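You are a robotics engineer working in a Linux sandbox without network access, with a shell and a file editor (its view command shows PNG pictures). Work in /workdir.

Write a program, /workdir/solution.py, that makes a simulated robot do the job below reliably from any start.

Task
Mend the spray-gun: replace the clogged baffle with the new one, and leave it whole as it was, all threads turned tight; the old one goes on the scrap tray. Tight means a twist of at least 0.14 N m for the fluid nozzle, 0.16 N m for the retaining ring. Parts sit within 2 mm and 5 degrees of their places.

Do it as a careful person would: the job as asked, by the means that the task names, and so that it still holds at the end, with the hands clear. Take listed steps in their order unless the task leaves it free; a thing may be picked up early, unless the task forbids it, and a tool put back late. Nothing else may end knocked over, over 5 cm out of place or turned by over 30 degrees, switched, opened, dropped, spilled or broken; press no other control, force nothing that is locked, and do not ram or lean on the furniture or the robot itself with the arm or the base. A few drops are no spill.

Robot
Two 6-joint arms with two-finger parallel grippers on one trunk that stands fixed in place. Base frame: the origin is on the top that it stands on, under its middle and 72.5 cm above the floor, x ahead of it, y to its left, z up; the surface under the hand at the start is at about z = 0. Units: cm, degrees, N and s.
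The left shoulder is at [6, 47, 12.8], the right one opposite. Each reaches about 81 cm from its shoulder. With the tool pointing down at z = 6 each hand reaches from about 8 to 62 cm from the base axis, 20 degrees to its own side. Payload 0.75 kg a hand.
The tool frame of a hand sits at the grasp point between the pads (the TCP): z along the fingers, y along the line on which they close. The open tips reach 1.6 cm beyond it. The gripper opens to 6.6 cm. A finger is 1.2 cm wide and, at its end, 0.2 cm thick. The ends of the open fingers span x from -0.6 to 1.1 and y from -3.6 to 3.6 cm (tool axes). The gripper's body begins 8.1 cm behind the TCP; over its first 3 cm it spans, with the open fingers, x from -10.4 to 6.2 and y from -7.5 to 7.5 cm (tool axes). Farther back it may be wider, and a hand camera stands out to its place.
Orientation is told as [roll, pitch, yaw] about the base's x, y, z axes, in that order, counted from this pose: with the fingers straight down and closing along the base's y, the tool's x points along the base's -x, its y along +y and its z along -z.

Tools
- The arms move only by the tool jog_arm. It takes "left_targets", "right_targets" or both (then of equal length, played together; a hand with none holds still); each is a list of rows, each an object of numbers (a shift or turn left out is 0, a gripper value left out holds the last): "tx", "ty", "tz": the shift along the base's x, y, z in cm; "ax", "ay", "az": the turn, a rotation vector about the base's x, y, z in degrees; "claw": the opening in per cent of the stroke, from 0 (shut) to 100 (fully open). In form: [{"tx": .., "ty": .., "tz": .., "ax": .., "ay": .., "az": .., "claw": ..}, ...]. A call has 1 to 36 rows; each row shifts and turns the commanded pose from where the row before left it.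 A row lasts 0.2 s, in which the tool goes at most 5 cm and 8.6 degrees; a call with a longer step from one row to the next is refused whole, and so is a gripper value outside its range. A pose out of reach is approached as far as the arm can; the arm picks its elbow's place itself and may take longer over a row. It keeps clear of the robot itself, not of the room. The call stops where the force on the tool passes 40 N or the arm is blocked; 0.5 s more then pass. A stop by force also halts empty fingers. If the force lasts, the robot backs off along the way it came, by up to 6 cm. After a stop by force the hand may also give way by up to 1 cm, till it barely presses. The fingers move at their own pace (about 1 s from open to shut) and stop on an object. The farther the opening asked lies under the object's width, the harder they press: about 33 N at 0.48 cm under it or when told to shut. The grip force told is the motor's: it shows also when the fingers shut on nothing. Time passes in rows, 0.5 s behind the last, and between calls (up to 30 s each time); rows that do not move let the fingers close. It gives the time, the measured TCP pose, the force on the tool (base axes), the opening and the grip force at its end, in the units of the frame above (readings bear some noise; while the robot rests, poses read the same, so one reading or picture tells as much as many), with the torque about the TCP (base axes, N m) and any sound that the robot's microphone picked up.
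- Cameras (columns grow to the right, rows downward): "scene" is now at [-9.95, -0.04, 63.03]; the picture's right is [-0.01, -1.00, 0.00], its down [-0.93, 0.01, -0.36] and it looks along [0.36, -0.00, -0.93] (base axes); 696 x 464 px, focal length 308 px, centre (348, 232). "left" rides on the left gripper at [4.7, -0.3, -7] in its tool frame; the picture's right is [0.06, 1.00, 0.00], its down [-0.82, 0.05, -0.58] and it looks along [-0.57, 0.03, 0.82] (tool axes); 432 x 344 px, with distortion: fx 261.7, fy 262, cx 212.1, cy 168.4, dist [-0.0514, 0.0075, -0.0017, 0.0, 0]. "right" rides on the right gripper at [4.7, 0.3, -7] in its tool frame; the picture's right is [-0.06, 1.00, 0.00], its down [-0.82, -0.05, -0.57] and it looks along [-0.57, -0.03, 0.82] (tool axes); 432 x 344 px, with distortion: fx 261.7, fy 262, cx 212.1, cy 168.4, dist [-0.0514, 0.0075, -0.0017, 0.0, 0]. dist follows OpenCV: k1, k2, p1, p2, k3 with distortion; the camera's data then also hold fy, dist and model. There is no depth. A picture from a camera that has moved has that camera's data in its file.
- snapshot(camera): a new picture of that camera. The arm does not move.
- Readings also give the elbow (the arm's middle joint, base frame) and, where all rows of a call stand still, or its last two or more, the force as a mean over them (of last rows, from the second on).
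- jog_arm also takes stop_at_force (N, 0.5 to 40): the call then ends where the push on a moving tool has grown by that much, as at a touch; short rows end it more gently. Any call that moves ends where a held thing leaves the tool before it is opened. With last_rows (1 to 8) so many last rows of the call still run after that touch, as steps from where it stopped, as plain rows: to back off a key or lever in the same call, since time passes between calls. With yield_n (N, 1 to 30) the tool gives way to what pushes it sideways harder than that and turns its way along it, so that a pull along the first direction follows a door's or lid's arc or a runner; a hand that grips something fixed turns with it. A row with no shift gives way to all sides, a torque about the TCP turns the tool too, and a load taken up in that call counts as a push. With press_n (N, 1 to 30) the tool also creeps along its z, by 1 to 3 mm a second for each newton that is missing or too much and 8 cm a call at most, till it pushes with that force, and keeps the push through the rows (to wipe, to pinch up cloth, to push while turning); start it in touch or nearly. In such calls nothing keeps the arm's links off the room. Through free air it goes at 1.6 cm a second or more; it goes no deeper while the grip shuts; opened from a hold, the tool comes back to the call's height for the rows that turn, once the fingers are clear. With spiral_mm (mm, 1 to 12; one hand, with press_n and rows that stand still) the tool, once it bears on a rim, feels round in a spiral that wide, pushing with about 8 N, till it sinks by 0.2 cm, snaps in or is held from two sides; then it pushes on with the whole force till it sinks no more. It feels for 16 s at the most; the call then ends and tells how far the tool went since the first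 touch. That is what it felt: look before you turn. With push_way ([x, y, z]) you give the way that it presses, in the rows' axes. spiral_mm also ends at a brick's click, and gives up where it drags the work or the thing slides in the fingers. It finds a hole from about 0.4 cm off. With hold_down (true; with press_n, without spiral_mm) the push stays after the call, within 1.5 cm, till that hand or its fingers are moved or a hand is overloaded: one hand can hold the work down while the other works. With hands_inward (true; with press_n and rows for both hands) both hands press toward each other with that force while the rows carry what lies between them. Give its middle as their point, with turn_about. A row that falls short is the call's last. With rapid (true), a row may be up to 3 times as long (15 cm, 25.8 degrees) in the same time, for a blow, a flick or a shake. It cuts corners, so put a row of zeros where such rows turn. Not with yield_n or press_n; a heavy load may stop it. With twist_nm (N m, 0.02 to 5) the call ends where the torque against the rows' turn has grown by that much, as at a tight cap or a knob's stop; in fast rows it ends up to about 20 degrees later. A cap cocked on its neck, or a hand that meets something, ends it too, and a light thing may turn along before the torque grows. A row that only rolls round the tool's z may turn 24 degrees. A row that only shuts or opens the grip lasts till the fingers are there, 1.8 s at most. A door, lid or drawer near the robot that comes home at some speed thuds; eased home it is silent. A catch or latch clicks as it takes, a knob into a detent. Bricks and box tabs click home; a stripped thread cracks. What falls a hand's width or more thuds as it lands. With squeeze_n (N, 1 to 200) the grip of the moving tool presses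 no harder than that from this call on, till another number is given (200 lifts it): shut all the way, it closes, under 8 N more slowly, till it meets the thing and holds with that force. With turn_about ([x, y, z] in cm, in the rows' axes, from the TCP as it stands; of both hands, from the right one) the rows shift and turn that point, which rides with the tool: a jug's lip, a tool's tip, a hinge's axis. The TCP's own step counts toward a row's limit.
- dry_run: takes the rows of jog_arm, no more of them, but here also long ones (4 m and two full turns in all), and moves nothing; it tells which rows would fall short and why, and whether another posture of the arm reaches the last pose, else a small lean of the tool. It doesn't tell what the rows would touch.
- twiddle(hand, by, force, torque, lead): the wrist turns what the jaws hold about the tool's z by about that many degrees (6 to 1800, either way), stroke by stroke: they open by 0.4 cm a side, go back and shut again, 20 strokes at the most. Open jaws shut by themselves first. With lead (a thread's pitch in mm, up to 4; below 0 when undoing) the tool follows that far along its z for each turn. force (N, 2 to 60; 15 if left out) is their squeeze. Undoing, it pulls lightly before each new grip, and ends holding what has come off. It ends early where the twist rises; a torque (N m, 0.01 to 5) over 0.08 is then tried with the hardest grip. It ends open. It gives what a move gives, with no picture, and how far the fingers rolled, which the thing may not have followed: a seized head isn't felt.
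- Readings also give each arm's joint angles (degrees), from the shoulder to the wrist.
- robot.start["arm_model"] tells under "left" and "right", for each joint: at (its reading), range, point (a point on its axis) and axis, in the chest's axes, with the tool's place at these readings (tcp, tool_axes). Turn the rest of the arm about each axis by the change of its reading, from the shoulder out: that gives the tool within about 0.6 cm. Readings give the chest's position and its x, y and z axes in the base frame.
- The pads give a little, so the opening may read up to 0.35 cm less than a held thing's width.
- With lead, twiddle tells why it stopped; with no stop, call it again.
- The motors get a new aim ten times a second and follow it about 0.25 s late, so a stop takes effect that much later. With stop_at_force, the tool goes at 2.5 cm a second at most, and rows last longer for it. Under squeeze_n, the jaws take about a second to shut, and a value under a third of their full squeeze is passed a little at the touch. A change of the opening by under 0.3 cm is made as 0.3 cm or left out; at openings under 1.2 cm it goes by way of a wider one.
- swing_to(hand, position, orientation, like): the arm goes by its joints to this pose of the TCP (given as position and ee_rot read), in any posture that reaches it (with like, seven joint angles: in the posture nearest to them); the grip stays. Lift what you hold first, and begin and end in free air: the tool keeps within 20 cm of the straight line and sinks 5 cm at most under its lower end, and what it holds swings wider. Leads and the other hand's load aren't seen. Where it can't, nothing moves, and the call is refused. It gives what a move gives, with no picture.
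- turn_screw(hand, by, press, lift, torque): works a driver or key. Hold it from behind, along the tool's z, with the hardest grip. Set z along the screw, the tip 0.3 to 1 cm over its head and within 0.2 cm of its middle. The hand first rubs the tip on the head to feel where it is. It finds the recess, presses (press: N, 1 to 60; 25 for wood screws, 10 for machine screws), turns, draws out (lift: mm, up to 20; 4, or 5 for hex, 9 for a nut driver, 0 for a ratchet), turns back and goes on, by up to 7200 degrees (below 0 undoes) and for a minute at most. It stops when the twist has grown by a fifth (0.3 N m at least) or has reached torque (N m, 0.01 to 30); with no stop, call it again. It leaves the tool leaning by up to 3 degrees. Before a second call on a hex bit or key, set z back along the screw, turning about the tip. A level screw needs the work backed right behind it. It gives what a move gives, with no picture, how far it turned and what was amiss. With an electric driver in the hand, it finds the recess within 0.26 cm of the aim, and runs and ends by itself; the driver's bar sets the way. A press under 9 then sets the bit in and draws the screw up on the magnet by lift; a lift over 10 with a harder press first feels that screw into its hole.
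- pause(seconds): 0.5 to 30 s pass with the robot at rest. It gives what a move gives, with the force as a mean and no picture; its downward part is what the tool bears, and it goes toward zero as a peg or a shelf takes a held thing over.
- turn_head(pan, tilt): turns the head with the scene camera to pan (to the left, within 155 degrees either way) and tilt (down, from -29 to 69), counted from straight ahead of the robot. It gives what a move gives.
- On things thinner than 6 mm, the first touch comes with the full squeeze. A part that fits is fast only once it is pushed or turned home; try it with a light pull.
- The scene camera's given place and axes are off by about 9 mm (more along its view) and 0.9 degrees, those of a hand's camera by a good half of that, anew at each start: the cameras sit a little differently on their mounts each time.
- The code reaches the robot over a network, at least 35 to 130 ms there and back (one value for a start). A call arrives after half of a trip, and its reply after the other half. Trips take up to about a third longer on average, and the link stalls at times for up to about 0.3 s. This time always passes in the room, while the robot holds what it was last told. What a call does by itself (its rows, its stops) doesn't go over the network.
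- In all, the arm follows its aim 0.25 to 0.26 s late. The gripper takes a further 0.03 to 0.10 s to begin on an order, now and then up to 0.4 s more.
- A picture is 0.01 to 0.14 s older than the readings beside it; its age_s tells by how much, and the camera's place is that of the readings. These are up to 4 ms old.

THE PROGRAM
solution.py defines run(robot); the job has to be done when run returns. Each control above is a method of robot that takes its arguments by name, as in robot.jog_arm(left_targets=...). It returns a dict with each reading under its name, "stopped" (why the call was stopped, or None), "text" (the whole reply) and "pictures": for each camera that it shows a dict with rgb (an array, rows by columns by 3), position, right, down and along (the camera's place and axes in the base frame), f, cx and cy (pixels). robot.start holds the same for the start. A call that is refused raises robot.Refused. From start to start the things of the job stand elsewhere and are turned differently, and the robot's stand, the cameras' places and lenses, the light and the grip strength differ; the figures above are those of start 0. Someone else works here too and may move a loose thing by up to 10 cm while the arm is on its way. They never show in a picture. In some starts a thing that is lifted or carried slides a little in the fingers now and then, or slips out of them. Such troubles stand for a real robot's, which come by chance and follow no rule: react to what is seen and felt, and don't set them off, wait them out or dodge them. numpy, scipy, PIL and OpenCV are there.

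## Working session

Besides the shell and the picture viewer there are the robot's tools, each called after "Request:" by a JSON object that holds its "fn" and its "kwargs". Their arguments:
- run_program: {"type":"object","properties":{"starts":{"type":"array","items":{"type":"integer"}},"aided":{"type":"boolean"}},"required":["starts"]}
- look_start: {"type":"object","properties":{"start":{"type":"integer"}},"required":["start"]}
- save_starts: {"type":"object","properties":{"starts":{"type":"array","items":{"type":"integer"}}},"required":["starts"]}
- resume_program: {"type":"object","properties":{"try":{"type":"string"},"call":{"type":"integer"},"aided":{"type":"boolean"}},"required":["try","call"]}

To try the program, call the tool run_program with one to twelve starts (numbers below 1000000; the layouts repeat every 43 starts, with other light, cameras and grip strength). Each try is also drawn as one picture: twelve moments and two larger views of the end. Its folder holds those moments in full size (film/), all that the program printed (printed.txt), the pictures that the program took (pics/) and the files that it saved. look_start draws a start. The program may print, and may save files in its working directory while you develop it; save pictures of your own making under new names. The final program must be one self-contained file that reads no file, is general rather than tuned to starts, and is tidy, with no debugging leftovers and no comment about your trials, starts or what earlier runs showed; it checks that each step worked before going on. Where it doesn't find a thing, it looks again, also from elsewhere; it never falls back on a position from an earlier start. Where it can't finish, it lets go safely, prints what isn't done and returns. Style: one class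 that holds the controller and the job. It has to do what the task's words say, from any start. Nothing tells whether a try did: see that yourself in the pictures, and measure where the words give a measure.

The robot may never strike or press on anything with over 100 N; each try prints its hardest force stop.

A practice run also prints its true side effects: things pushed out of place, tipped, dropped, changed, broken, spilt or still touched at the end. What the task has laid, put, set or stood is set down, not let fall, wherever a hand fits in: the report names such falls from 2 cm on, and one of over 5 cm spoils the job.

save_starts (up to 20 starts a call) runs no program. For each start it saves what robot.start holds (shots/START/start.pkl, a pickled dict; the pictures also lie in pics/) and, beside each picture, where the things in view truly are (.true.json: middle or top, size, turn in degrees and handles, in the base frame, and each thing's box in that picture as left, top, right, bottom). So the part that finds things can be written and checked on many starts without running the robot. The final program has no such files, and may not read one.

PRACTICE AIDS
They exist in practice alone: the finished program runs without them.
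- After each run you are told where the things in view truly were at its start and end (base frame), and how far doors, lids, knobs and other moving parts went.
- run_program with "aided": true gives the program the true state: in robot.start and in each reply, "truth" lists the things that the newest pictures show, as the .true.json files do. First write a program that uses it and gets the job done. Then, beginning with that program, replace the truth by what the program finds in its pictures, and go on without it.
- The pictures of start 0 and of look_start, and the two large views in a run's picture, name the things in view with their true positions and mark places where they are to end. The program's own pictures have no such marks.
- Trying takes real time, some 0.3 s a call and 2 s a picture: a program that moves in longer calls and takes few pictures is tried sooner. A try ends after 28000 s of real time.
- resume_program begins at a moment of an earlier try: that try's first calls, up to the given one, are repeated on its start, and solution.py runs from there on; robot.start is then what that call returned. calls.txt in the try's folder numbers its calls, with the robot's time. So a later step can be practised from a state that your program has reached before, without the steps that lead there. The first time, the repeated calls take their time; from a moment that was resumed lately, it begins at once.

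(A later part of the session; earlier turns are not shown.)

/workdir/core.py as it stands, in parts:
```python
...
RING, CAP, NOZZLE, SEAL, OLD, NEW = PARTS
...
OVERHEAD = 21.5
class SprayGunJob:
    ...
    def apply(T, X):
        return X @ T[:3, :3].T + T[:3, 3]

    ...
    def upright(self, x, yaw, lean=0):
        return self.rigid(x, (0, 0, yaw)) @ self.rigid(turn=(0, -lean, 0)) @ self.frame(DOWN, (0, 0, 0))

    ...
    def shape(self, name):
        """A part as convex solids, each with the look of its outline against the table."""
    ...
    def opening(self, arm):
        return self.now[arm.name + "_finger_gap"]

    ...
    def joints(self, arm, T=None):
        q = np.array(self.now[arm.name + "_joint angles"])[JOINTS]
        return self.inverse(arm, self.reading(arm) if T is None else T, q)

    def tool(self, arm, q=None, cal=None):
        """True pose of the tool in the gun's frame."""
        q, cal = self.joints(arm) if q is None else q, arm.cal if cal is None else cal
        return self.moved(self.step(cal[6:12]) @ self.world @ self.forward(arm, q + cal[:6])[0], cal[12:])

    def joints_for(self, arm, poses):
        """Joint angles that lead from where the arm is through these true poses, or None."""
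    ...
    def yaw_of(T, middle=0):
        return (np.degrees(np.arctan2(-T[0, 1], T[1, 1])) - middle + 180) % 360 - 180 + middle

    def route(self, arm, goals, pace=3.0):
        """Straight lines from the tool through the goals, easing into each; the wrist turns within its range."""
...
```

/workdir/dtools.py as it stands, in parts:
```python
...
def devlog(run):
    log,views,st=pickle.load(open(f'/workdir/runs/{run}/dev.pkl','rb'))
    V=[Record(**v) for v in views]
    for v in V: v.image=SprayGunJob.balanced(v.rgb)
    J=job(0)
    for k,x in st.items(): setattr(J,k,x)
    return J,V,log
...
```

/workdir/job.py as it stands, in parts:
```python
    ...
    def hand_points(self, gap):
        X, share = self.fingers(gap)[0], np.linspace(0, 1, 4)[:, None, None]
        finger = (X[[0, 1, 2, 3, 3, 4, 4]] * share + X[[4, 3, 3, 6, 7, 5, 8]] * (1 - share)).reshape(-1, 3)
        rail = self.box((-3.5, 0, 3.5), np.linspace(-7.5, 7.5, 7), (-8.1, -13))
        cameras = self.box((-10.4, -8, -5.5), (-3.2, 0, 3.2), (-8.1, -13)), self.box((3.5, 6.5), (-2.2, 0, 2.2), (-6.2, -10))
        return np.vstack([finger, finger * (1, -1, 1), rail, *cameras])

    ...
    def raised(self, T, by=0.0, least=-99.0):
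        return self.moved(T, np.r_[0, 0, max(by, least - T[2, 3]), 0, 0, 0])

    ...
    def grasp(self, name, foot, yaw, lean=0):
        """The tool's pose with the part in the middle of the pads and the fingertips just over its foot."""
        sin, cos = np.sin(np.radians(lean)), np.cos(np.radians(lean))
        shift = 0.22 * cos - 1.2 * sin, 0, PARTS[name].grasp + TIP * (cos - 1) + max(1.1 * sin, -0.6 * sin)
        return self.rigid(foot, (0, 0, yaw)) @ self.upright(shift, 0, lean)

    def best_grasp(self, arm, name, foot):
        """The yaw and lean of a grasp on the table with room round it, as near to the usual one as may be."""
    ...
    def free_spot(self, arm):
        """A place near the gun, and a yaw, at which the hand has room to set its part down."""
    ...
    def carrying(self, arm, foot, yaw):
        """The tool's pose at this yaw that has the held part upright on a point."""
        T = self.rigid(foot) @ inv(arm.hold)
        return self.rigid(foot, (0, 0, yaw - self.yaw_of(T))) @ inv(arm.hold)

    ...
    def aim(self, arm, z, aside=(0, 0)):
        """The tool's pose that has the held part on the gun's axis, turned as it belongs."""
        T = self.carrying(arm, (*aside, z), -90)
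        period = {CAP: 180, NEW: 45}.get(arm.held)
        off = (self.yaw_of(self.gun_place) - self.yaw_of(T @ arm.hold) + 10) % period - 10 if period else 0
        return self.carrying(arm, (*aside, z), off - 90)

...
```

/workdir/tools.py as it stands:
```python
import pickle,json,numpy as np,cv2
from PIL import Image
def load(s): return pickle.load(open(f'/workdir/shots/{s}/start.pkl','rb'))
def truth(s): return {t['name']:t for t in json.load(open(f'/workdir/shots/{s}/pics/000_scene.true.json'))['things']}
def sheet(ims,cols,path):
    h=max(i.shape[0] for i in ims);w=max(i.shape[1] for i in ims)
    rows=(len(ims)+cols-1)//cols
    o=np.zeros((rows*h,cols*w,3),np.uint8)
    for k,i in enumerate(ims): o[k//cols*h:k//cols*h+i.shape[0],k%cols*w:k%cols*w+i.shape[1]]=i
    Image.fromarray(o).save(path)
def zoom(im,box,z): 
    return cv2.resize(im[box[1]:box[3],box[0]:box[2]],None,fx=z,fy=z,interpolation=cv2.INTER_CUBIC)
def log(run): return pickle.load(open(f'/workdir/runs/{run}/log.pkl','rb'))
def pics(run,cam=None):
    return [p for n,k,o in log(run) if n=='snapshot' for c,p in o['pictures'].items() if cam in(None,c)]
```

```bash
cd /workdir; cat > t8.py <<'E'
from dtools import *
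def state(run):
    J,V,log=devlog(run); J.lying=dict(V[-1].lying); J.fitted=V[-1].fitted
    J.now=[o for n,k,o in log if 'left_position' in o][-1]; return J,V,log
def why(J,arm,goal):
    X,here=J.hand_points(max(J.opening(arm),5)),J.tool(arm)
    if arm.held: X=np.vstack([X,J.apply(arm.hold,J.shape(arm.held)[0][0][::4])])
    print(here[:3,3],J.yaw_of(here),'goal',goal[:3,3],J.yaw_of(goal),'trunk',J.world[:3,3],'q',J.joints(arm))
    aside=[J.world @ J.upright((24, 26 * arm.hand, 27), -70 * arm.hand)]
    for first,via,last in ((0,[],0),(OVERHEAD,[],OVERHEAD),(27,[],27),(OVERHEAD,aside,OVERHEAD)):
        poses=J.route(arm,[J.raised(here,least=first),*via,J.raised(goal,least=last),goal])
        room=J.room(np.array([J.apply(T,X) for T in [here]+poses])); k=room.argmin(); T=([here]+poses)[k]
        bad=next((i for i in range(1,len(poses)+1) if J.joints_for(arm,poses[:i]) is None),None)
        print('   ',first,len(via),'bad',None if bad is None else (poses[bad-1][:3,3],J.joints_for(arm,poses[:bad-1])[-1] if bad>1 else 0),room[[0,-1]],room.min(),T[:3,3],J.yaw_of(T))
if __name__=='__main__':
  for s in (0,1,2,5,7,8,19):
    J,V,log=state('015_start%d'%s); arm=J.left; print(s,arm.held,J.fitted)
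    if s==0: y,l=J.best_grasp(arm,SEAL,J.lying[SEAL][:3,3]); goal=J.raised(J.grasp(SEAL,J.lying[SEAL][:3,3],y,l),8)
    elif s==1: goal=J.raised(J.aim(arm,0),least=OVERHEAD)
    elif s==8: goal=J.raised(J.grasp(NOZZLE,(0,0,13.8),-100),least=20)
    else: foot,yaw=J.free_spot(arm); goal=J.carrying(arm,foot+(0,0,6),yaw)
    why(J,arm,goal)
E
python3 t8.py
```

```text
0 None ['new baffle']
[-0.22 -0.47 21.32] -96.81660642984525 goal [-20.19   3.76   9.7 ] -119.99999999999999 trunk [-11.94  -8.2   -0.  ] q [ 82.11   6.18  85.73  -1.75  89.09 -15.91]
    0 0 bad None [2.72 3.02] -1.6135584325344097 [-15.12   2.69  12.65] -114.12069763185954
    21.5 0 bad None [2.72 3.02] -1.7693509531628004 [-16.58   3.    21.5 ] -115.81641948051376
    27 0 bad None [2.72 3.02] -1.2027282145756244 [-18.54   3.41  27.  ] -118.08296862040211
    21.5 1 bad None [2.72 3.02] -0.1979406866674629 [-18.6    4.45  21.77] -117.54648517426874
1 new baffle []
[ 9.47 -8.3   9.76] -164.98275676922813 goal [-0.02  0.07 21.5 ] -78.56144618039458 trunk [-11.42  -4.42  -0.  ] q [ 68.28  41.21  53.05  13.43  87.71 -98.35]
    0 0 bad None [3.91 2.5 ] -0.6676658246801939 [ 3.25 -2.81 17.46] -108.32819787614405
    21.5 0 bad (array([ 9.47, -8.3 , 21.5 ]), array([ 68.27,  47.49,  21.72,  14.68, 111.91, -91.74])) [3.91 2.5 ] 2.4951921810442386 [ 1.98 -1.69 21.5 ] -96.80163227000288
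    27 0 bad (array([ 9.47, -8.3 , 21.06]), array([ 68.27,  44.32,  30.5 ,  14.13, 106.5 , -93.33])) [3.91 2.5 ] 2.504833505014812 [-0.02  0.07 21.5 ] -78.56144618039458
    21.5 1 bad (array([ 9.47, -8.3 , 21.5 ]), array([ 68.27,  47.49,  21.72,  14.68, 111.91, -91.74])) [3.91 2.5 ] 2.5048335050148154 [-0.02  0.07 21.5 ] -78.56144618039458
2 fluid nozzle ['clogged baffle', 'seal ring']
[-0.07 -0.08 21.43] 79.02223772410287 goal [-22.01  -0.12   7.92] -90.0 trunk [-12.06  -9.13  -0.  ] q [ 81.02   5.1   86.37  -1.13  89.54 159.39]
    0 0 bad None [2.51 1.16] -1.5051336622998495 [-20.34  -0.12   8.94] -77.19102464552606
    21.5 0 bad None [2.51 1.16] -1.6839393938089557 [-19.73  -0.11  21.5 ] -72.43336121860757
    27 0 bad None [2.51 1.16] -1.765869780470306 [-19.73  -0.11  27.  ] -72.43336121860757
    21.5 1 bad None [2.51 1.16] -1.8270179655334093 [-18.76   1.51  22.03] -88.08516290988646
5 seal ring ['clogged baffle']
[ 0.02 -0.04 21.41] -89.89614032029672 goal [-20.03   1.98   7.91] -135.0 trunk [-11.71  -9.15  -0.  ] q [80.4   4.46 87.34  0.19 88.98 -8.45]
    0 0 bad None [2.5  1.64] -1.7305399891950337 [-13.68   1.34  12.18] -120.7294764650499
    21.5 0 bad None [2.5  1.64] -1.6100723944399307 [-16.41   1.61  21.5 ] -126.86111153349378
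    27 0 bad None [2.5  1.64] -1.681347282470525 [-16.41   1.61  27.  ] -126.86111153349378
    21.5 1 bad None [2.5  1.64] 0.39004143724813645 [-16.67   3.52  22.07] -128.24448607141127
7 fluid nozzle ['clogged baffle', 'seal ring']
[-0.01 -0.17 21.38] 78.94335094317813 goal [-22.     0.89   7.92] -90.0 trunk [-12.27  -8.79  -0.  ] q [ 80.68   5.62  86.21  -2.82  90.59 156.12]
    0 0 bad None [2.46 0.82] -1.9570446101090848 [-19.06   0.74   9.72] -67.44670734480525
    21.5 0 bad None [2.46 0.82] -1.4899233215201089 [-22.     0.89  21.5 ] -89.99999999999999
    27 0 bad None [2.46 0.82] -1.4837395650175291 [-22.     0.89  27.  ] -89.99999999999999
    21.5 1 bad None [2.46 0.82] -2.068078560413728 [-20.47   1.63  21.75] -89.09255763463678
8 None ['clogged baffle', 'seal ring', 'fluid nozzle']
[-22.92   2.54   8.69] -90.62431960526088 goal [-0.04 -0.22 20.  ] -100.0 trunk [-13.02  -9.42  -0.  ] q [116.61  11.4  103.79  -0.66  62.35  27.13]
    0 0 bad None [1.13 1.4 ] -1.207844821184465 [-14.65   1.54  12.78] -94.01370288899541
    21.5 0 bad None [1.13 1.4 ] -0.8174003568351158 [-16.74   1.8   21.5 ] -93.15637249943143
    27 0 bad None [1.13 1.4 ] -0.7729398378020751 [-16.74   1.8   27.  ] -93.15637249943143
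    21.5 1 bad None [1.13 1.4 ] -0.5043715766933792 [-22.92   2.54  21.5 ] -90.62431960526088
19 fluid nozzle ['clogged baffle', 'seal ring']
[ 0.08 -0.   21.21] 79.68271954136179 goal [-20.1    1.88   7.93] -135.0 trunk [-11.6   -8.97  -0.  ] q [ 80.92   5.21  86.78  -0.57  89.05 165.68]
    0 0 bad None [2.25 1.51] -2.060043989306291 [-16.46   1.54  10.32] -96.2616179262156
    21.5 0 bad None [2.25 1.51] -1.715050300152303 [-15.92   1.49  21.5 ] -90.52836088907402
    27 0 bad None [2.25 1.51] -1.9023807399496522 [-18.88   1.77  27.  ] -121.99492967935754
    21.5 1 bad None [2.25 1.51] 0.2785381014332904 [-16.99   3.33  22.03] -128.7766972037158
```

```bash
cd /workdir; grep -h '!' runs/015_start*/log.txt | grep -v "clear way" | cut -c1-260 | head -60; echo; awk '/> screw/{p=1} p' runs/015_start3/log.txt | grep -v -E "locate|find_tray|let_go|trim" | cut -c1-200 | head -120
```

```text
 433  610.5  ! jog_arm {'stopped': 'stopped in row 6 (left hand): the torque grew by the amount asked; the commanded pose is now the measured one'}
 525  735.4  ! twiddle {'stopped': 'the twist at the wrist rose to the torque asked for', 'fingers rolled': 163.0, 'strokes': 3}
 894 1074.7  !! ERROR the retaining ring doesn't go on
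1166 1319.8  !! ERROR the retaining ring doesn't go on
1442 1568.1  !! ERROR the retaining ring doesn't go on
1729 1823.5  !! ERROR the retaining ring doesn't go on
 414  609.1  ! jog_arm {'stopped': 'stopped in row 8 (left hand): the torque grew by the amount asked; the commanded pose is now the measured one'}
 477  654.1  ! jog_arm {'stopped': 'stopped in row 4 (left hand): the torque grew by the amount asked; the commanded pose is now the measured one'}
 541  698.6  ! jog_arm {'stopped': 'stopped in row 3 (left hand): the torque grew by the amount asked; the commanded pose is now the measured one'}
 601  740.1  ! jog_arm {'stopped': 'stopped in row 3 (left hand): the torque grew by the amount asked; the commanded pose is now the measured one'}
 660  781.0  ! jog_arm {'stopped': 'stopped in row 4 (left hand): the torque grew by the amount asked; the commanded pose is now the measured one'}
 736  864.3  ! jog_arm {'stopped': 'stopped in row 24 (left hand): the held thing left the tool; the commanded pose is now the measured one'}
 736  864.3  !! ERROR the fluid nozzle isn't between the fingers
 840  982.8  ! jog_arm {'stopped': 'stopped in row 14 (left hand): the torque grew by the amount asked; the commanded pose is now the measured one'}
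 900 1027.0  ! jog_arm {'stopped': 'stopped in row 3 (left hand): the torque grew by the amount asked; the commanded pose is now the measured one'}
 970 1090.4  ! jog_arm {'stopped': 'stopped in row 12 (left hand): the torque grew by the amount asked; the commanded pose is now the measured one'}
1031 1135.4  ! jog_arm {'stopped': 'stopped in row 3 (left hand): the torque grew by the amount asked; the commanded pose is now the measured one'}
1092 1178.4  ! jog_arm {'stopped': 'stopped in row 3 (left hand): the torque grew by the amount asked; the commanded pose is now the measured one'}
1152 1221.5  ! jog_arm {'stopped': 'stopped in row 5 (left hand): the torque grew by the amount asked; the commanded pose is now the measured one'}
1211 1264.3  ! jog_arm {'stopped': 'stopped in row 6 (left hand): the torque grew by the amount asked; the commanded pose is now the measured one'}
1272 1308.3  ! jog_arm {'stopped': 'stopped in row 3 (left hand): the torque grew by the amount asked; the commanded pose is now the measured one'}
1339 1368.9  ! jog_arm {'stopped': 'stopped in row 8 (left hand): the torque grew by the amount asked; the commanded pose is now the measured one'}
1400 1415.0  ! jog_arm {'stopped': 'stopped in row 10 (left hand): the torque grew by the amount asked; the commanded pose is now the measured one'}
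 305  438.9    !! MOVED seal ring [24.3, 27.8, 0.4] [24.9, 22.4, 0.4] 0
 444  633.7  ! jog_arm {'stopped': 'stopped in row 23 (left hand): the torque grew by the amount asked; the commanded pose is now the measured one'}
 575  757.3  ! jog_arm {'stopped': 'stopped in row 6 (left hand): the torque grew by the amount asked; the commanded pose is now the measured one'}
 644  816.3  ! jog_arm {'stopped': 'stopped in row 9 (left hand): the torque grew by the amount asked; the commanded pose is now the measured one'}
 705  859.3  ! jog_arm {'stopped': 'stopped in row 15 (left hand): the torque grew by the amount asked; the commanded pose is now the measured one'}
 775  917.7  ! jog_arm {'stopped': 'stopped in row 3 (left hand): the torque grew by the amount asked; the commanded pose is now the measured one'}
 853  994.0  ! jog_arm {'stopped': 'stopped in row 4 (left hand): the torque grew by the amount asked; the commanded pose is now the measured one'}
 913 1043.2  ! jog_arm {'stopped': 'stopped in row 32 (left hand): the torque grew by the amount asked; the commanded pose is now the measured one'}
 913 1043.2  !! ERROR the retaining ring isn't between the fingers
 914 1044.7  ! jog_arm {'stopped': 'stopped in row 4 (left hand): the held thing left the tool; the commanded pose is now the measured one'}
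 448  643.8  ! jog_arm {'stopped': 'stopped in row 18 (left hand): the torque grew by the amount asked; the commanded pose is now the measured one'}
 517  691.9  !! ERROR the air cap isn't between the fingers
 520  701.3      !! MOVED air cap [36.1, 8.0, 9.1] [25.6, 45.6, 30.6] 2
 523  706.3      !! MOVED air cap [25.6, 45.6, 30.7] [26.0, 45.7, 29.7] 0
 524  707.5  !! ERROR the air cap can't be reached
 525  707.5  !! ERROR the air cap can't be reached
 526  707.5  !! ERROR the air cap can't be reached
 434  605.6  ! jog_arm {'stopped': 'stopped in row 3 (left hand): the torque grew by the amount asked; the commanded pose is now the measured one'}
 504  663.6  ! jog_arm {'stopped': 'stopped in row 3 (left hand): the torque grew by the amount asked; the commanded pose is now the measured one'}
 564  703.7  ! jog_arm {'stopped': 'stopped in row 3 (left hand): the torque grew by the amount asked; the commanded pose is now the measured one'}
 625  744.6  ! jog_arm {'stopped': 'stopped in row 4 (left hand): the torque grew by the amount asked; the commanded pose is now the measured one'}
 684  784.7  ! jog_arm {'stopped': 'stopped in row 4 (left hand): the torque grew by the amount asked; the commanded pose is now the measured one'}
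 743  828.7  ! jog_arm {'stopped': 'stopped in row 14 (left hand): the torque grew by the amount asked; the commanded pose is now the measured one'}
 806  874.5  ! jog_arm {'stopped': 'stopped in row 6 (left hand): the torque grew by the amount asked; the commanded pose is now the measured one'}
 867  916.1  ! jog_arm {'stopped': 'stopped in row 4 (left hand): the torque grew by the amount asked; the commanded pose is now the measured one'}
 926  962.6  ! jog_arm {'stopped': 'stopped in row 21 (left hand): the torque grew by the amount asked; the commanded pose is now the measured one'}
1094 1125.0  ! jog_arm {'stopped': 'stopped in row 3 (left hand): the torque grew by the amount asked; the commanded pose is now the measured one'}
1156 1170.1  ! jog_arm {'stopped': 'stopped in row 13 (left hand): the torque grew by the amount asked; the commanded pose is now the measured one'}
1216 1214.9  ! jog_arm {'stopped': 'stopped in row 12 (left hand): the torque grew by the amount asked; the commanded pose is now the measured one'}
1303 1308.8  ! jog_arm {'stopped': 'stopped in row 4 (left hand): the torque grew by the amount asked; the commanded pose is now the measured one'}
1373 1368.0  ! jog_arm {'stopped': 'stopped in row 3 (left hand): the torque grew by the amount asked; the commanded pose is now the measured one'}
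1436 1411.5  ! jog_arm {'stopped': 'stopped in row 3 (left hand): the torque grew by the amount asked; the commanded pose is now the measured one'}
1495 1451.8  ! jog_arm {'stopped': 'stopped in row 3 (left hand): the torque grew by the amount asked; the commanded pose is now the measured one'}

 393  522.0  > screw fluid nozzle mid
 399  531.1  close_on fluid nozzle [ 0.    0.   14.26] -> None p [ 0.05  0.33 16.33] zax [0.12 0.4 ] yaw 80.5 F [1.9, -3.6, -0.1] Tz -0.01 gap 2.02 32.6
 400  531.1  hold 76 fluid nozzle [0.59, 0.6] in hand [0.49 0.01 2.09] ax [-0.69 -0.04] gap 2.02 est [-0.04 -0.13 14.24] yaw 1.7 true [0. 0.] 14.20 yaw 112.0 tilt 0
 401  538.4  turn 80 -100 0.35 7.5 -> None p [-0.06 -0.6  16.23] zax [ 0.16 -0.2 ] yaw -99.6 F [2.5, -9.1, -0.4] Tz 0.03 gap 1.95 32.7
 401  538.4  turned 179.61629931983612 z 14.140138436664369
 402  538.4        fluid nozzle true [0. 0.] 14.20 yaw -76.0 tilt 0 | cap true [14.  -0.1] 0.00 yaw -90.0 tilt 0
 407  547.2  close_on fluid nozzle [ 0.    0.   14.14] -> None p [ 0.09  0.25 16.26] zax [ 0.01 -0.3 ] yaw 80.2 F [0.3, 3.6, -0.1] Tz 0.01 gap 1.95 32.9
 408  547.2  hold 77 fluid nozzle [0.61, 0.62] in hand [0.39 0.01 2.09] ax [-0.03  0.1 ] gap 1.95 est [ 0.01 -0.14 14.18] yaw -1.5 true [0. 0.] 14.20 yaw -77.0 tilt 0
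 409  553.6  turn 80 -100 0.35 7.5 -> None p [-0.05 -0.55 16.19] zax [-0.04 -0.17] yaw -99.4 F [1.1, -6.8, 1.1] Tz 0.02 gap 1.95 33.1
 409  553.6  turned 359.0450268571729 z 14.100424924875957
 410  553.6        fluid nozzle true [0. 0.] 14.10 yaw 103.0 tilt 0 | cap true [14.  -0.1] 0.00 yaw -90.0 tilt 0
 417  563.9  close_on fluid nozzle [ 0.   0.  14.1] -> None p [ 0.09  0.23 16.18] zax [-0.34  0.15] yaw 80.3 F [0.8, -3.9, -0.4] Tz 0.03 gap 1.95 32.9
 418  563.9  hold 78 fluid nozzle [0.6, 0.61] in hand [0.39 0.01 2.04] ax [-0.64  0.33] gap 1.95 est [ 0.01 -0.15 14.14] yaw 0.5 true [0. 0.] 14.10 yaw 103.0 tilt 0
 419  572.3  turn 80 -100 0.35 7.5 -> None p [-0.05 -0.5  16.07] zax [-0.08 -0.38] yaw -99.6 F [1.4, -8.3, 4.2] Tz 0.06 gap 1.95 33.0
 419  572.3  turned 538.6698788089544 z 14.032358552369875
 420  572.3        fluid nozzle true [0. 0.] 14.00 yaw -78.0 tilt 0 | cap true [14.  -0.1] 0.00 yaw -90.0 tilt 0
 425  581.1  close_on fluid nozzle [ 0.    0.   14.03] -> None p [ 0.05  0.19 16.12] zax [-0.21 -0.38] yaw 80.2 F [0.1, -2.5, 3.5] Tz 0.0 gap 1.95 33.1
 426  581.1  hold 79 fluid nozzle [0.6, 0.6] in hand [0.33 0.01 2.06] ax [0.17 0.13] gap 1.95 est [-0.02 -0.14 14.06] yaw -2.0 true [0. 0.] 14.00 yaw -78.0 tilt 0
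 427  590.8  turn 80 -100 0.1 7.5 -> None p [-0.06 -0.46 16.07] zax [-0.12  0.13] yaw -99.7 F [0.9, -6.0, -6.5] Tz 0.02 gap 1.95 32.9
 427  590.8  turned 718.4081851261099 z 14.010885297985222
 428  590.8        fluid nozzle true [0. 0.] 13.90 yaw 102.0 tilt 0 | cap true [14.  -0.1] 0.00 yaw -90.0 tilt 0
 433  599.5  close_on fluid nozzle [ 0.    0.   14.01] -> None p [ 0.09  0.25 16.04] zax [-0.09 -0.19] yaw 80.1 F [-0.1, 1.4, 0.2] Tz 0.0 gap 1.95 33.2
 434  599.5  hold 80 fluid nozzle [0.6, 0.6] in hand [0.41 0.01 2.1 ] ax [-0.03  0.1 ] gap 1.95 est [ 0.01 -0.16 13.95] yaw -1.6 true [0. 0.] 13.90 yaw 103.0 tilt 0
 435  607.6  turn 80 -100 0.1 7.5 -> None p [-0.08 -0.57 15.98] zax [0.03 0.32] yaw -99.4 F [2.2, -12.7, 1.0] Tz 0.01 gap 1.95 32.5
 435  607.6  turned 897.841803534596 z 13.884504629489815
 436  607.6        fluid nozzle true [0. 0.] 13.90 yaw -77.0 tilt 0 | cap true [14.  -0.1] 0.00 yaw -90.0 tilt 0
 441  616.8  close_on fluid nozzle [ 0.    0.   13.88] -> None p [ 0.06  0.16 15.99] zax [-0.06 -0.09] yaw 80.2 F [0.2, -1.8, 1.1] Tz 0.0 gap 1.95 33.0
 442  616.8  hold 81 fluid nozzle [0.61, 0.61] in hand [0.32 0.01 2.08] ax [-0.44  0.05] gap 1.95 est [-0.01 -0.16 13.9 ] yaw 0.2 true [0. 0.] 13.90 yaw -77.0 tilt 0
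 444  633.7  ! jog_arm {'stopped': 'stopped in row 23 (left hand): the torque grew by the amount asked; the commanded pose is now the measured one'}
 444  633.7  turn 80 -100 0.1 3 -> stopped in row 23 (left hand): the torque grew by the amount asked; the commanded pose is now the measured one p [ 0.04 -0.46 15.9 ] zax [-0.09  0.38] yaw -88.5 F [0
 444  633.7  turned 1066.2952870433687 z 13.817544384980108
 445  633.7        fluid nozzle true [0. 0.] 13.80 yaw 113.0 tilt 0 | cap true [14.  -0.1] 0.00 yaw -90.0 tilt 0
 446  634.5  step 0 p [ 0.04 -0.46 15.91] zax [-0.09  0.38] yaw -88.4 F [-1.7, -4.6, -0.6] Tz 0.03 gap 1.95 33.3
 447  635.2  step 1 p [ 0.04 -0.46 15.91] zax [-0.09  0.38] yaw -88.5 F [-0.6, -5.4, -1.8] Tz 0.21 gap 1.95 33.1
 448  636.0  step 2 p [ 0.03 -0.46 15.91] zax [-0.05  0.36] yaw -89.6 F [-1.3, -3.0, -4.0] Tz 0.28 gap 1.95 33.3
 449  636.8  step 3 p [ 0.03 -0.45 15.91] zax [-0.63  0.31] yaw -90.6 F [-2.6, -2.7, -2.5] Tz 0.27 gap 1.95 33.0
 450  636.8        fluid nozzle true [0. 0.] 13.80 yaw 112.0 tilt 0 | cap true [14.  -0.1] 0.00 yaw -90.0 tilt 0
 451  637.5  step 4 p [ 0.03 -0.45 15.91] zax [-0.56  0.31] yaw -91.3 F [-1.0, -5.2, -0.4] Tz 0.35 gap 1.95 33.1
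 452  638.3  step 5 p [ 0.03 -0.45 15.91] zax [-0.4   0.31] yaw -92.0 F [0.2, -5.5, 0.5] Tz 0.3 gap 1.95 33.4
 453  639.0  step 6 p [ 0.01 -0.45 15.92] zax [-0.47  0.28] yaw -93.3 F [-1.1, -4.5, -1.1] Tz 0.36 gap 1.95 32.6
 454  639.8  step 7 p [ 0.02 -0.45 15.92] zax [-0.4   0.17] yaw -93.9 F [-0.6, -7.2, 3.4] Tz 0.36 gap 1.95 32.4
 455  639.8        fluid nozzle true [0. 0.] 13.80 yaw 110.0 tilt 0 | cap true [14.  -0.1] 0.00 yaw -90.0 tilt 0
 456  640.6  step 8 p [ 0.   -0.45 15.92] zax [-0.47  0.15] yaw -95.1 F [-0.7, 0.2, -5.4] Tz 0.4 gap 1.95 33.4
 457  641.3  step 9 p [ 0.01 -0.44 15.92] zax [-0.41  0.14] yaw -95.8 F [-1.3, -2.4, -2.0] Tz 0.42 gap 1.95 32.8
 458  642.1  step 10 p [ 0.   -0.43 15.92] zax [-0.59  0.13] yaw -97.0 F [-1.3, -3.7, -3.4] Tz 0.42 gap 1.95 32.8
 459  642.8  step 11 p [ 0.   -0.43 15.92] zax [-0.62  0.22] yaw -97.7 F [-2.8, -1.1, -3.6] Tz 0.44 gap 1.98 32.9
 460  642.8        fluid nozzle true [0. 0.] 13.80 yaw 107.0 tilt 0 | cap true [14.  -0.1] 0.00 yaw -90.0 tilt 0
 461  643.6  step 12 p [-0.01 -0.43 15.92] zax [-0.46  0.19] yaw -98.4 F [-1.5, -1.0, -4.1] Tz 0.47 gap 1.98 33.1
 462  644.3  step 13 p [-0.01 -0.41 15.92] zax [-0.65  0.18] yaw -99.9 F [-2.6, -0.1, -5.7] Tz 0.49 gap 1.98 33.3
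 463  645.1  step 14 p [-0.01 -0.42 15.92] zax [-0.57  0.26] yaw -100.5 F [-1.1, -2.7, -4.6] Tz 0.48 gap 1.98 32.9
 464  645.8  step 15 p [-0.02 -0.41 15.93] zax [-0.62  0.25] yaw -101.3 F [-3.6, 0.0, -4.4] Tz 0.51 gap 2.0 32.8
 465  645.8        fluid nozzle true [0. 0.] 13.80 yaw 105.0 tilt 0 | cap true [14.  -0.1] 0.00 yaw -90.0 tilt 0
 466  645.8        fluid nozzle true [0. 0.] 13.80 yaw 105.0 tilt 0 | cap true [14.  -0.1] 0.00 yaw -90.0 tilt 0
 469  647.6        fluid nozzle true [0. 0.] 13.80 yaw 105.0 tilt 0 | cap true [14.  -0.1] 0.00 yaw -90.0 tilt 0
 469  647.6  placed fluid nozzle true [0. 0.] 13.80 yaw 105.0 tilt 0
 470  649.6  > survey
 471  649.6  > pick_up air cap
 471  649.6    best_grasp air cap [13.96  0.01  0.01] -> (-90, 0) p [ 0.3  -0.39 21.79] zax [-0.79 -0.21] yaw -99.1 F [0.4, 0.1, -4.2] Tz 0.0 gap 3.58 0.0
 472  653.2    travel [13.96 -0.21 10.46] 4.86 -> None p [14.14 -0.14 10.48] zax [-0.21 -0.43] yaw -89.5 F [1.3, -1.0, 2.6] Tz 0.01 gap 4.88 0.0
 476  657.3    sink_to [13.97 -0.21  2.9 ] -> None p [14.   -0.18  3.01] zax [ 0.09 -0.32] yaw -90.4 F [0.6, -0.9, 3.3] Tz -0.01 gap 4.88 0.0
 482  661.4    lower [14.   -0.22  2.37] -> False p [14.   -0.32  2.44] zax [ 0.13 -0.18] yaw -89.8 F [0.7, -0.3, 3.0] Tz -0.01 gap 4.88 0.1
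 484  663.3    close_on air cap [14.    0.   -0.08] -> None p [13.99 -0.32  2.44] zax [ 0.13 -0.08] yaw -89.8 F [1.5, -2.2, 0.1] Tz 0.0 gap 2.88 33.2
 486  665.1    hold 86 air cap [0.61, 0.62] in hand [0.33 0.02 2.53] ax [0.89 0.14] gap 2.88 est [13.93  0.03  4.5 ] yaw 1.1 true [13.9  0. ] 4.60 yaw -90.0 tilt 1
 487  667.2  > put_on
 488  670.1    travel [-0.03 -0.37 21.5 ] -> None p [ 0.26 -0.48 21.6 ] zax [0.5  0.58] yaw -90.0 F [2.0, -8.7, 2.8] Tz -0.04 gap 2.88 33.3
 489  670.1    hold 87 air cap [0.53, 0.56] in hand [0.44 0.01 2.43] ax [0.01 0.09] gap 2.88 est [ 0.29 -0.02 19.18] yaw 0.9 true [0.3 0.1] 19.20 yaw -90.0 tilt 1
 489  670.1    sight 87 True [0.63] change [ 0.02  0.01 -0.01 -0.06  0.01  0.04] at [ 0.28 -0.47 21.59]
 491  672.2    hold 88 air cap [0.57, 0.57] in hand [ 0.5  -0.01  2.32] ax [-0.16  0.02] gap 2.88 est [-0.03 -0.05 17.08] yaw 0.1 true [-0.1  0. ] 17.00 yaw -90.0 tilt 0
 491  672.2    sight 88 True [0.65] change [-0.    0.02 -0.02 -0.03  0.04 -0.03] at [-0.04 -0.54 19.38]
 492  675.2    sink_to [ 0.01 -0.5  18.02] -> None p [-0.06 -0.45 18.01] zax [ 0.25 -0.29] yaw -89.4 F [-0.3, -0.9, 2.9] Tz 0.0 gap 2.88 33.6
 493  675.2    hold 89 air cap [0.59, 0.6] in hand [ 0.48 -0.02  2.35] ax [0.   0.48] gap 2.88 est [-0.07  0.02 15.66] yaw 1.0 true [-0.1  0.1] 15.70 yaw -90.0 tilt 0
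 493  675.2    sight 89 True [0.72] change [-0.03 -0.03  0.03  0.04 -0.01  0.01] at [-0.08 -0.48 18.04]
 501  682.4    dip 0.4 -> None p [ 0.05 -0.51 17.59] zax [0.3  0.35] yaw -89.7 F [0.5, 1.0, 1.6] Tz 0.0 gap 2.88 32.7
 510  689.3    lower [ 0.05 -0.5  15.55] -> True p [ 0.06 -0.44 16.15] zax [ 0.45 -0.34] yaw -89.7 F [0.9, -1.9, 13.7] Tz -0.03 gap 2.88 32.6
 510  689.3  placed air cap true [0.  0.1] 13.80 yaw -90.0 tilt 0
 513  692.9  > survey
 514  692.9  > pick_up retaining ring
 514  692.9    best_grasp retaining ring [-14.11   6.92  -0.04] -> (-90, 0) p [ 0.01 -0.5  21.47] zax [ 0.63 -0.34] yaw -89.8 F [0.6, -0.6, -4.6] Tz 0.03 gap 4.47 0.1
 515  696.7    travel [-14.11   6.7   10.46] 6.55 -> None p [-13.82   6.84  10.73] zax [ 0.11 -0.5 ] yaw -89.5 F [0.6, -0.8, 3.6] Tz 0.01 gap 6.58 0.1
 519  701.0    sink_to [-14.15   6.72   3.07] -> None p [-14.11   6.56   3.08] zax [-0.23  0.07] yaw -90.3 F [0.2, -0.7, 3.2] Tz -0.02 gap 6.58 0.0
 524  704.5    lower [-14.12   6.71   2.57] -> False p [-14.18   6.71   2.66] zax [0.01 0.17] yaw -90.0 F [-1.5, -0.5, 3.8] Tz 0.02 gap 6.58 0.0
 526  706.9    close_on retaining ring [-14.12   6.93   0.07] -> None p [-14.17   6.7    2.66] zax [0.02 0.17] yaw -89.9 F [-0.6, -1.7, -0.4] Tz 0.01 gap 4.55 32.7
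 528  708.6    hold 94 retaining ring [0.87, 0.87] in hand [0.19 0.   2.56] ax [0.65 0.11] gap 4.55 est [-14.27   6.99   5.22] yaw 4.3 true [-14.3   7.3] 5.10 yaw 104.0 tilt 0
 529  710.8  > put_on
 530  714.0    travel [-0.01 -0.22 21.5 ] -> None p [-0.17 -0.39 21.45] zax [-0.03  0.52] yaw -90.1 F [-1.6, 6.7, -3.9] Tz 0.0 gap 4.55 32.8
 531  714.0    hold 95 retaining ring [0.63, 0.63] in hand [0.24 0.01 2.87] ax [-1.33 -0.03] gap 4.55 est [-0.17 -0.13 18.58] yaw 4.2 true [-0.2 -0.1] 18.40 yaw 104.0 tilt 2
 531  714.0    sight 95 True [0.7] change [ 0.02  0.01  0.03  0.01 -0.02 -0.06] at [-0.15 -0.38 21.48]
 533  715.9    hold 96 retaining ring [0.61, 0.62] in hand [0.25 0.01 2.87] ax [-1.56 -0.05] gap 4.55 est [ 0.04 -0.05 17.41] yaw 4.2 true [0. 0.] 17.20 yaw 104.0 tilt 1
 533  715.9    sight 96 True [0.7] change [ 0.01 -0.   -0.01  0.05  0.03 -0.07] at [ 0.05 -0.24 20.27]
 535  719.8    sink_to [-0.01 -0.18 18.27] -> None p [ 0.06 -0.07 18.27] zax [-0.04 -1.63] yaw -90.1 F [0.0, -0.4, 3.0] Tz 0.0 gap 4.55 32.5
 536  719.8    hold 97 retaining ring [0.67, 0.67] in hand [0.25 0.01 2.88] ax [-1.82 -0.11] gap 4.55 est [ 0.08  0.1  15.39] yaw 3.8 true [0.  0.2] 15.30 yaw 104.0 tilt 0
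 536  719.8    sight 97 True [0.72] change [-0.01 -0.01  0.02  0.06 -0.06  0.03] at [ 0.06 -0.08 18.29]
 549  731.0    dip 0.4 -> None p [-0.07 -0.19 17.74] zax [ 0.38 -2.15] yaw -90.0 F [0.7, 0.4, 2.0] Tz 0.0 gap 4.55 33.1
 567  744.5    lower [-0.05 -0.21 13.68] -> True p [ 0.03 -0.22 14.41] zax [ 0.17 -2.06] yaw -90.0 F [1.0, 0.2, 17.2] Tz -0.04 gap 4.55 32.4
 567  744.5  > screw retaining ring mid
 573  754.1  close_on retaining ring [ 0.   0.  11.5] -> None p [ 0.07  0.35 13.86] zax [0.39 0.67] yaw 80.7 F [0.2, 0.0, 0.4] Tz -0.04 gap 4.65 33.1
 574  754.1  hold 98 retaining ring [0.42, 0.44] in hand [0.57 0.01 2.4 ] ax [-2.54 -0.08] gap 4.65 est [-0.01 -0.19 11.45] yaw 2.3 true [0. 0.] 11.40 yaw 104.0 tilt 0
 575  757.3  ! jog_arm {'stopped': 'stopped in row 6 (left hand): the torque grew by the amount asked; the commanded pose is now the measured one'}
 575  757.3  turn 80 -100 0.35 7.5 -> stopped in row 6 (left hand): the torque grew by the amount asked; the commanded pose is now the measured one p [ 0.29  0.27 13.86] zax [ 0.08 -0.15] yaw 58.9 F [
 575  757.3  turned 21.066949210492226 z 11.461923993957857
 576  757.3        retaining ring true [0. 0.] 11.40 yaw 82.0 tilt 0 | cap true [0. 0.] 13.80 yaw -91.0 tilt 0
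 577  758.1  step 0 p [ 0.3   0.27 13.87] zax [ 0.1  -0.22] yaw 57.9 F [-1.7, -5.5, -0.1] Tz 0.07 gap 4.65 32.8
 578  758.9  step 1 p [ 0.3   0.27 13.87] zax [ 0.09 -0.16] yaw 56.9 F [-1.0, -4.2, -9.9] Tz 0.09 gap 4.65 33.3
 579  759.6  step 2 p [ 0.31  0.27 13.87] zax [ 0.11 -0.23] yaw 56.0 F [-1.6, -4.2, -9.3] Tz 0.08 gap 4.65 32.5
 580  760.3  step 3 p [ 0.32  0.27 13.87] zax [ 0.09 -0.17] yaw 54.9 F [-1.6, -6.8, -3.7] Tz 0.08 gap 4.65 32.3
 581  760.3        retaining ring true [0. 0.] 11.40 yaw 79.0 tilt 0 | cap true [0. 0.] 13.80 yaw -91.0 tilt 0
 582  761.1  step 4 p [ 0.33  0.26 13.87] zax [ 0.12 -0.25] yaw 54.0 F [-1.0, -4.2, -9.3] Tz 0.07 gap 4.65 33.0
 583  761.9  step 5 p [ 0.33  0.26 13.86] zax [ 0.12 -0.19] yaw 53.2 F [-1.3, -4.6, -6.0] Tz 0.04 gap 4.65 33.0
 584  762.6  step 6 p [ 0.34  0.25 13.86] zax [-0.01 -0.3 ] yaw 52.2 F [0.0, -6.5, -4.4] Tz 0.09 gap 4.65 33.1
 585  763.4  step 7 p [ 0.35  0.24 13.86] zax [-0.08 -0.32] yaw 51.3 F [0.3, -6.3, -3.5] Tz 0.09 gap 4.65 33.3
 586  763.4        retaining ring true [0. 0.] 11.40 yaw 75.0 tilt 0 | cap true [0. 0.] 13.80 yaw -91.0 tilt 0
 587  764.2  step 8 p [ 0.36  0.23 13.86] zax [-0.01 -0.32] yaw 50.1 F [1.0, -4.9, -6.4] Tz 0.07 gap 4.65 33.1
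 588  764.9  step 9 p [ 0.36  0.23 13.87] zax [-0.08 -0.34] yaw 49.2 F [-0.8, -4.7, -10.2] Tz 0.08 gap 4.65 32.6
 589  765.7  step 10 p [ 0.37  0.23 13.86] zax [-0.   -0.35] yaw 48.2 F [0.6, -7.9, -4.6] Tz 0.05 gap 4.65 33.2
 590  766.4  step 11 p [ 0.38  0.22 13.86] zax [-0.02 -0.44] yaw 46.9 F [0.8, -9.1, -2.9] Tz 0.08 gap 4.65 33.1
 591  766.4        retaining ring true [0. 0.] 11.40 yaw 71.0 tilt 0 | cap true [0. 0.] 13.80 yaw -91.0 tilt 0
 592  767.2  step 12 p [ 0.38  0.22 13.86] zax [-0.08 -0.46] yaw 46.1 F [0.6, -8.4, -3.3] Tz 0.08 gap 4.65 32.9
 593  768.0  step 13 p [ 0.39  0.21 13.86] zax [-0.06 -0.4 ] yaw 45.4 F [0.3, -8.8, -3.6] Tz 0.06 gap 4.65 32.8
 594  768.7  step 14 p [ 0.39  0.21 13.87] zax [-0.07 -0.5 ] yaw 44.2 F [0.2, -5.4, -11.4] Tz 0.08 gap 4.65 33.1
 595  769.4  step 15 p [ 0.39  0.2  13.87] zax [-0.08 -0.45] yaw 43.1 F [-0.7, -6.1, -12.7] Tz 0.11 gap 4.65 32.8
```

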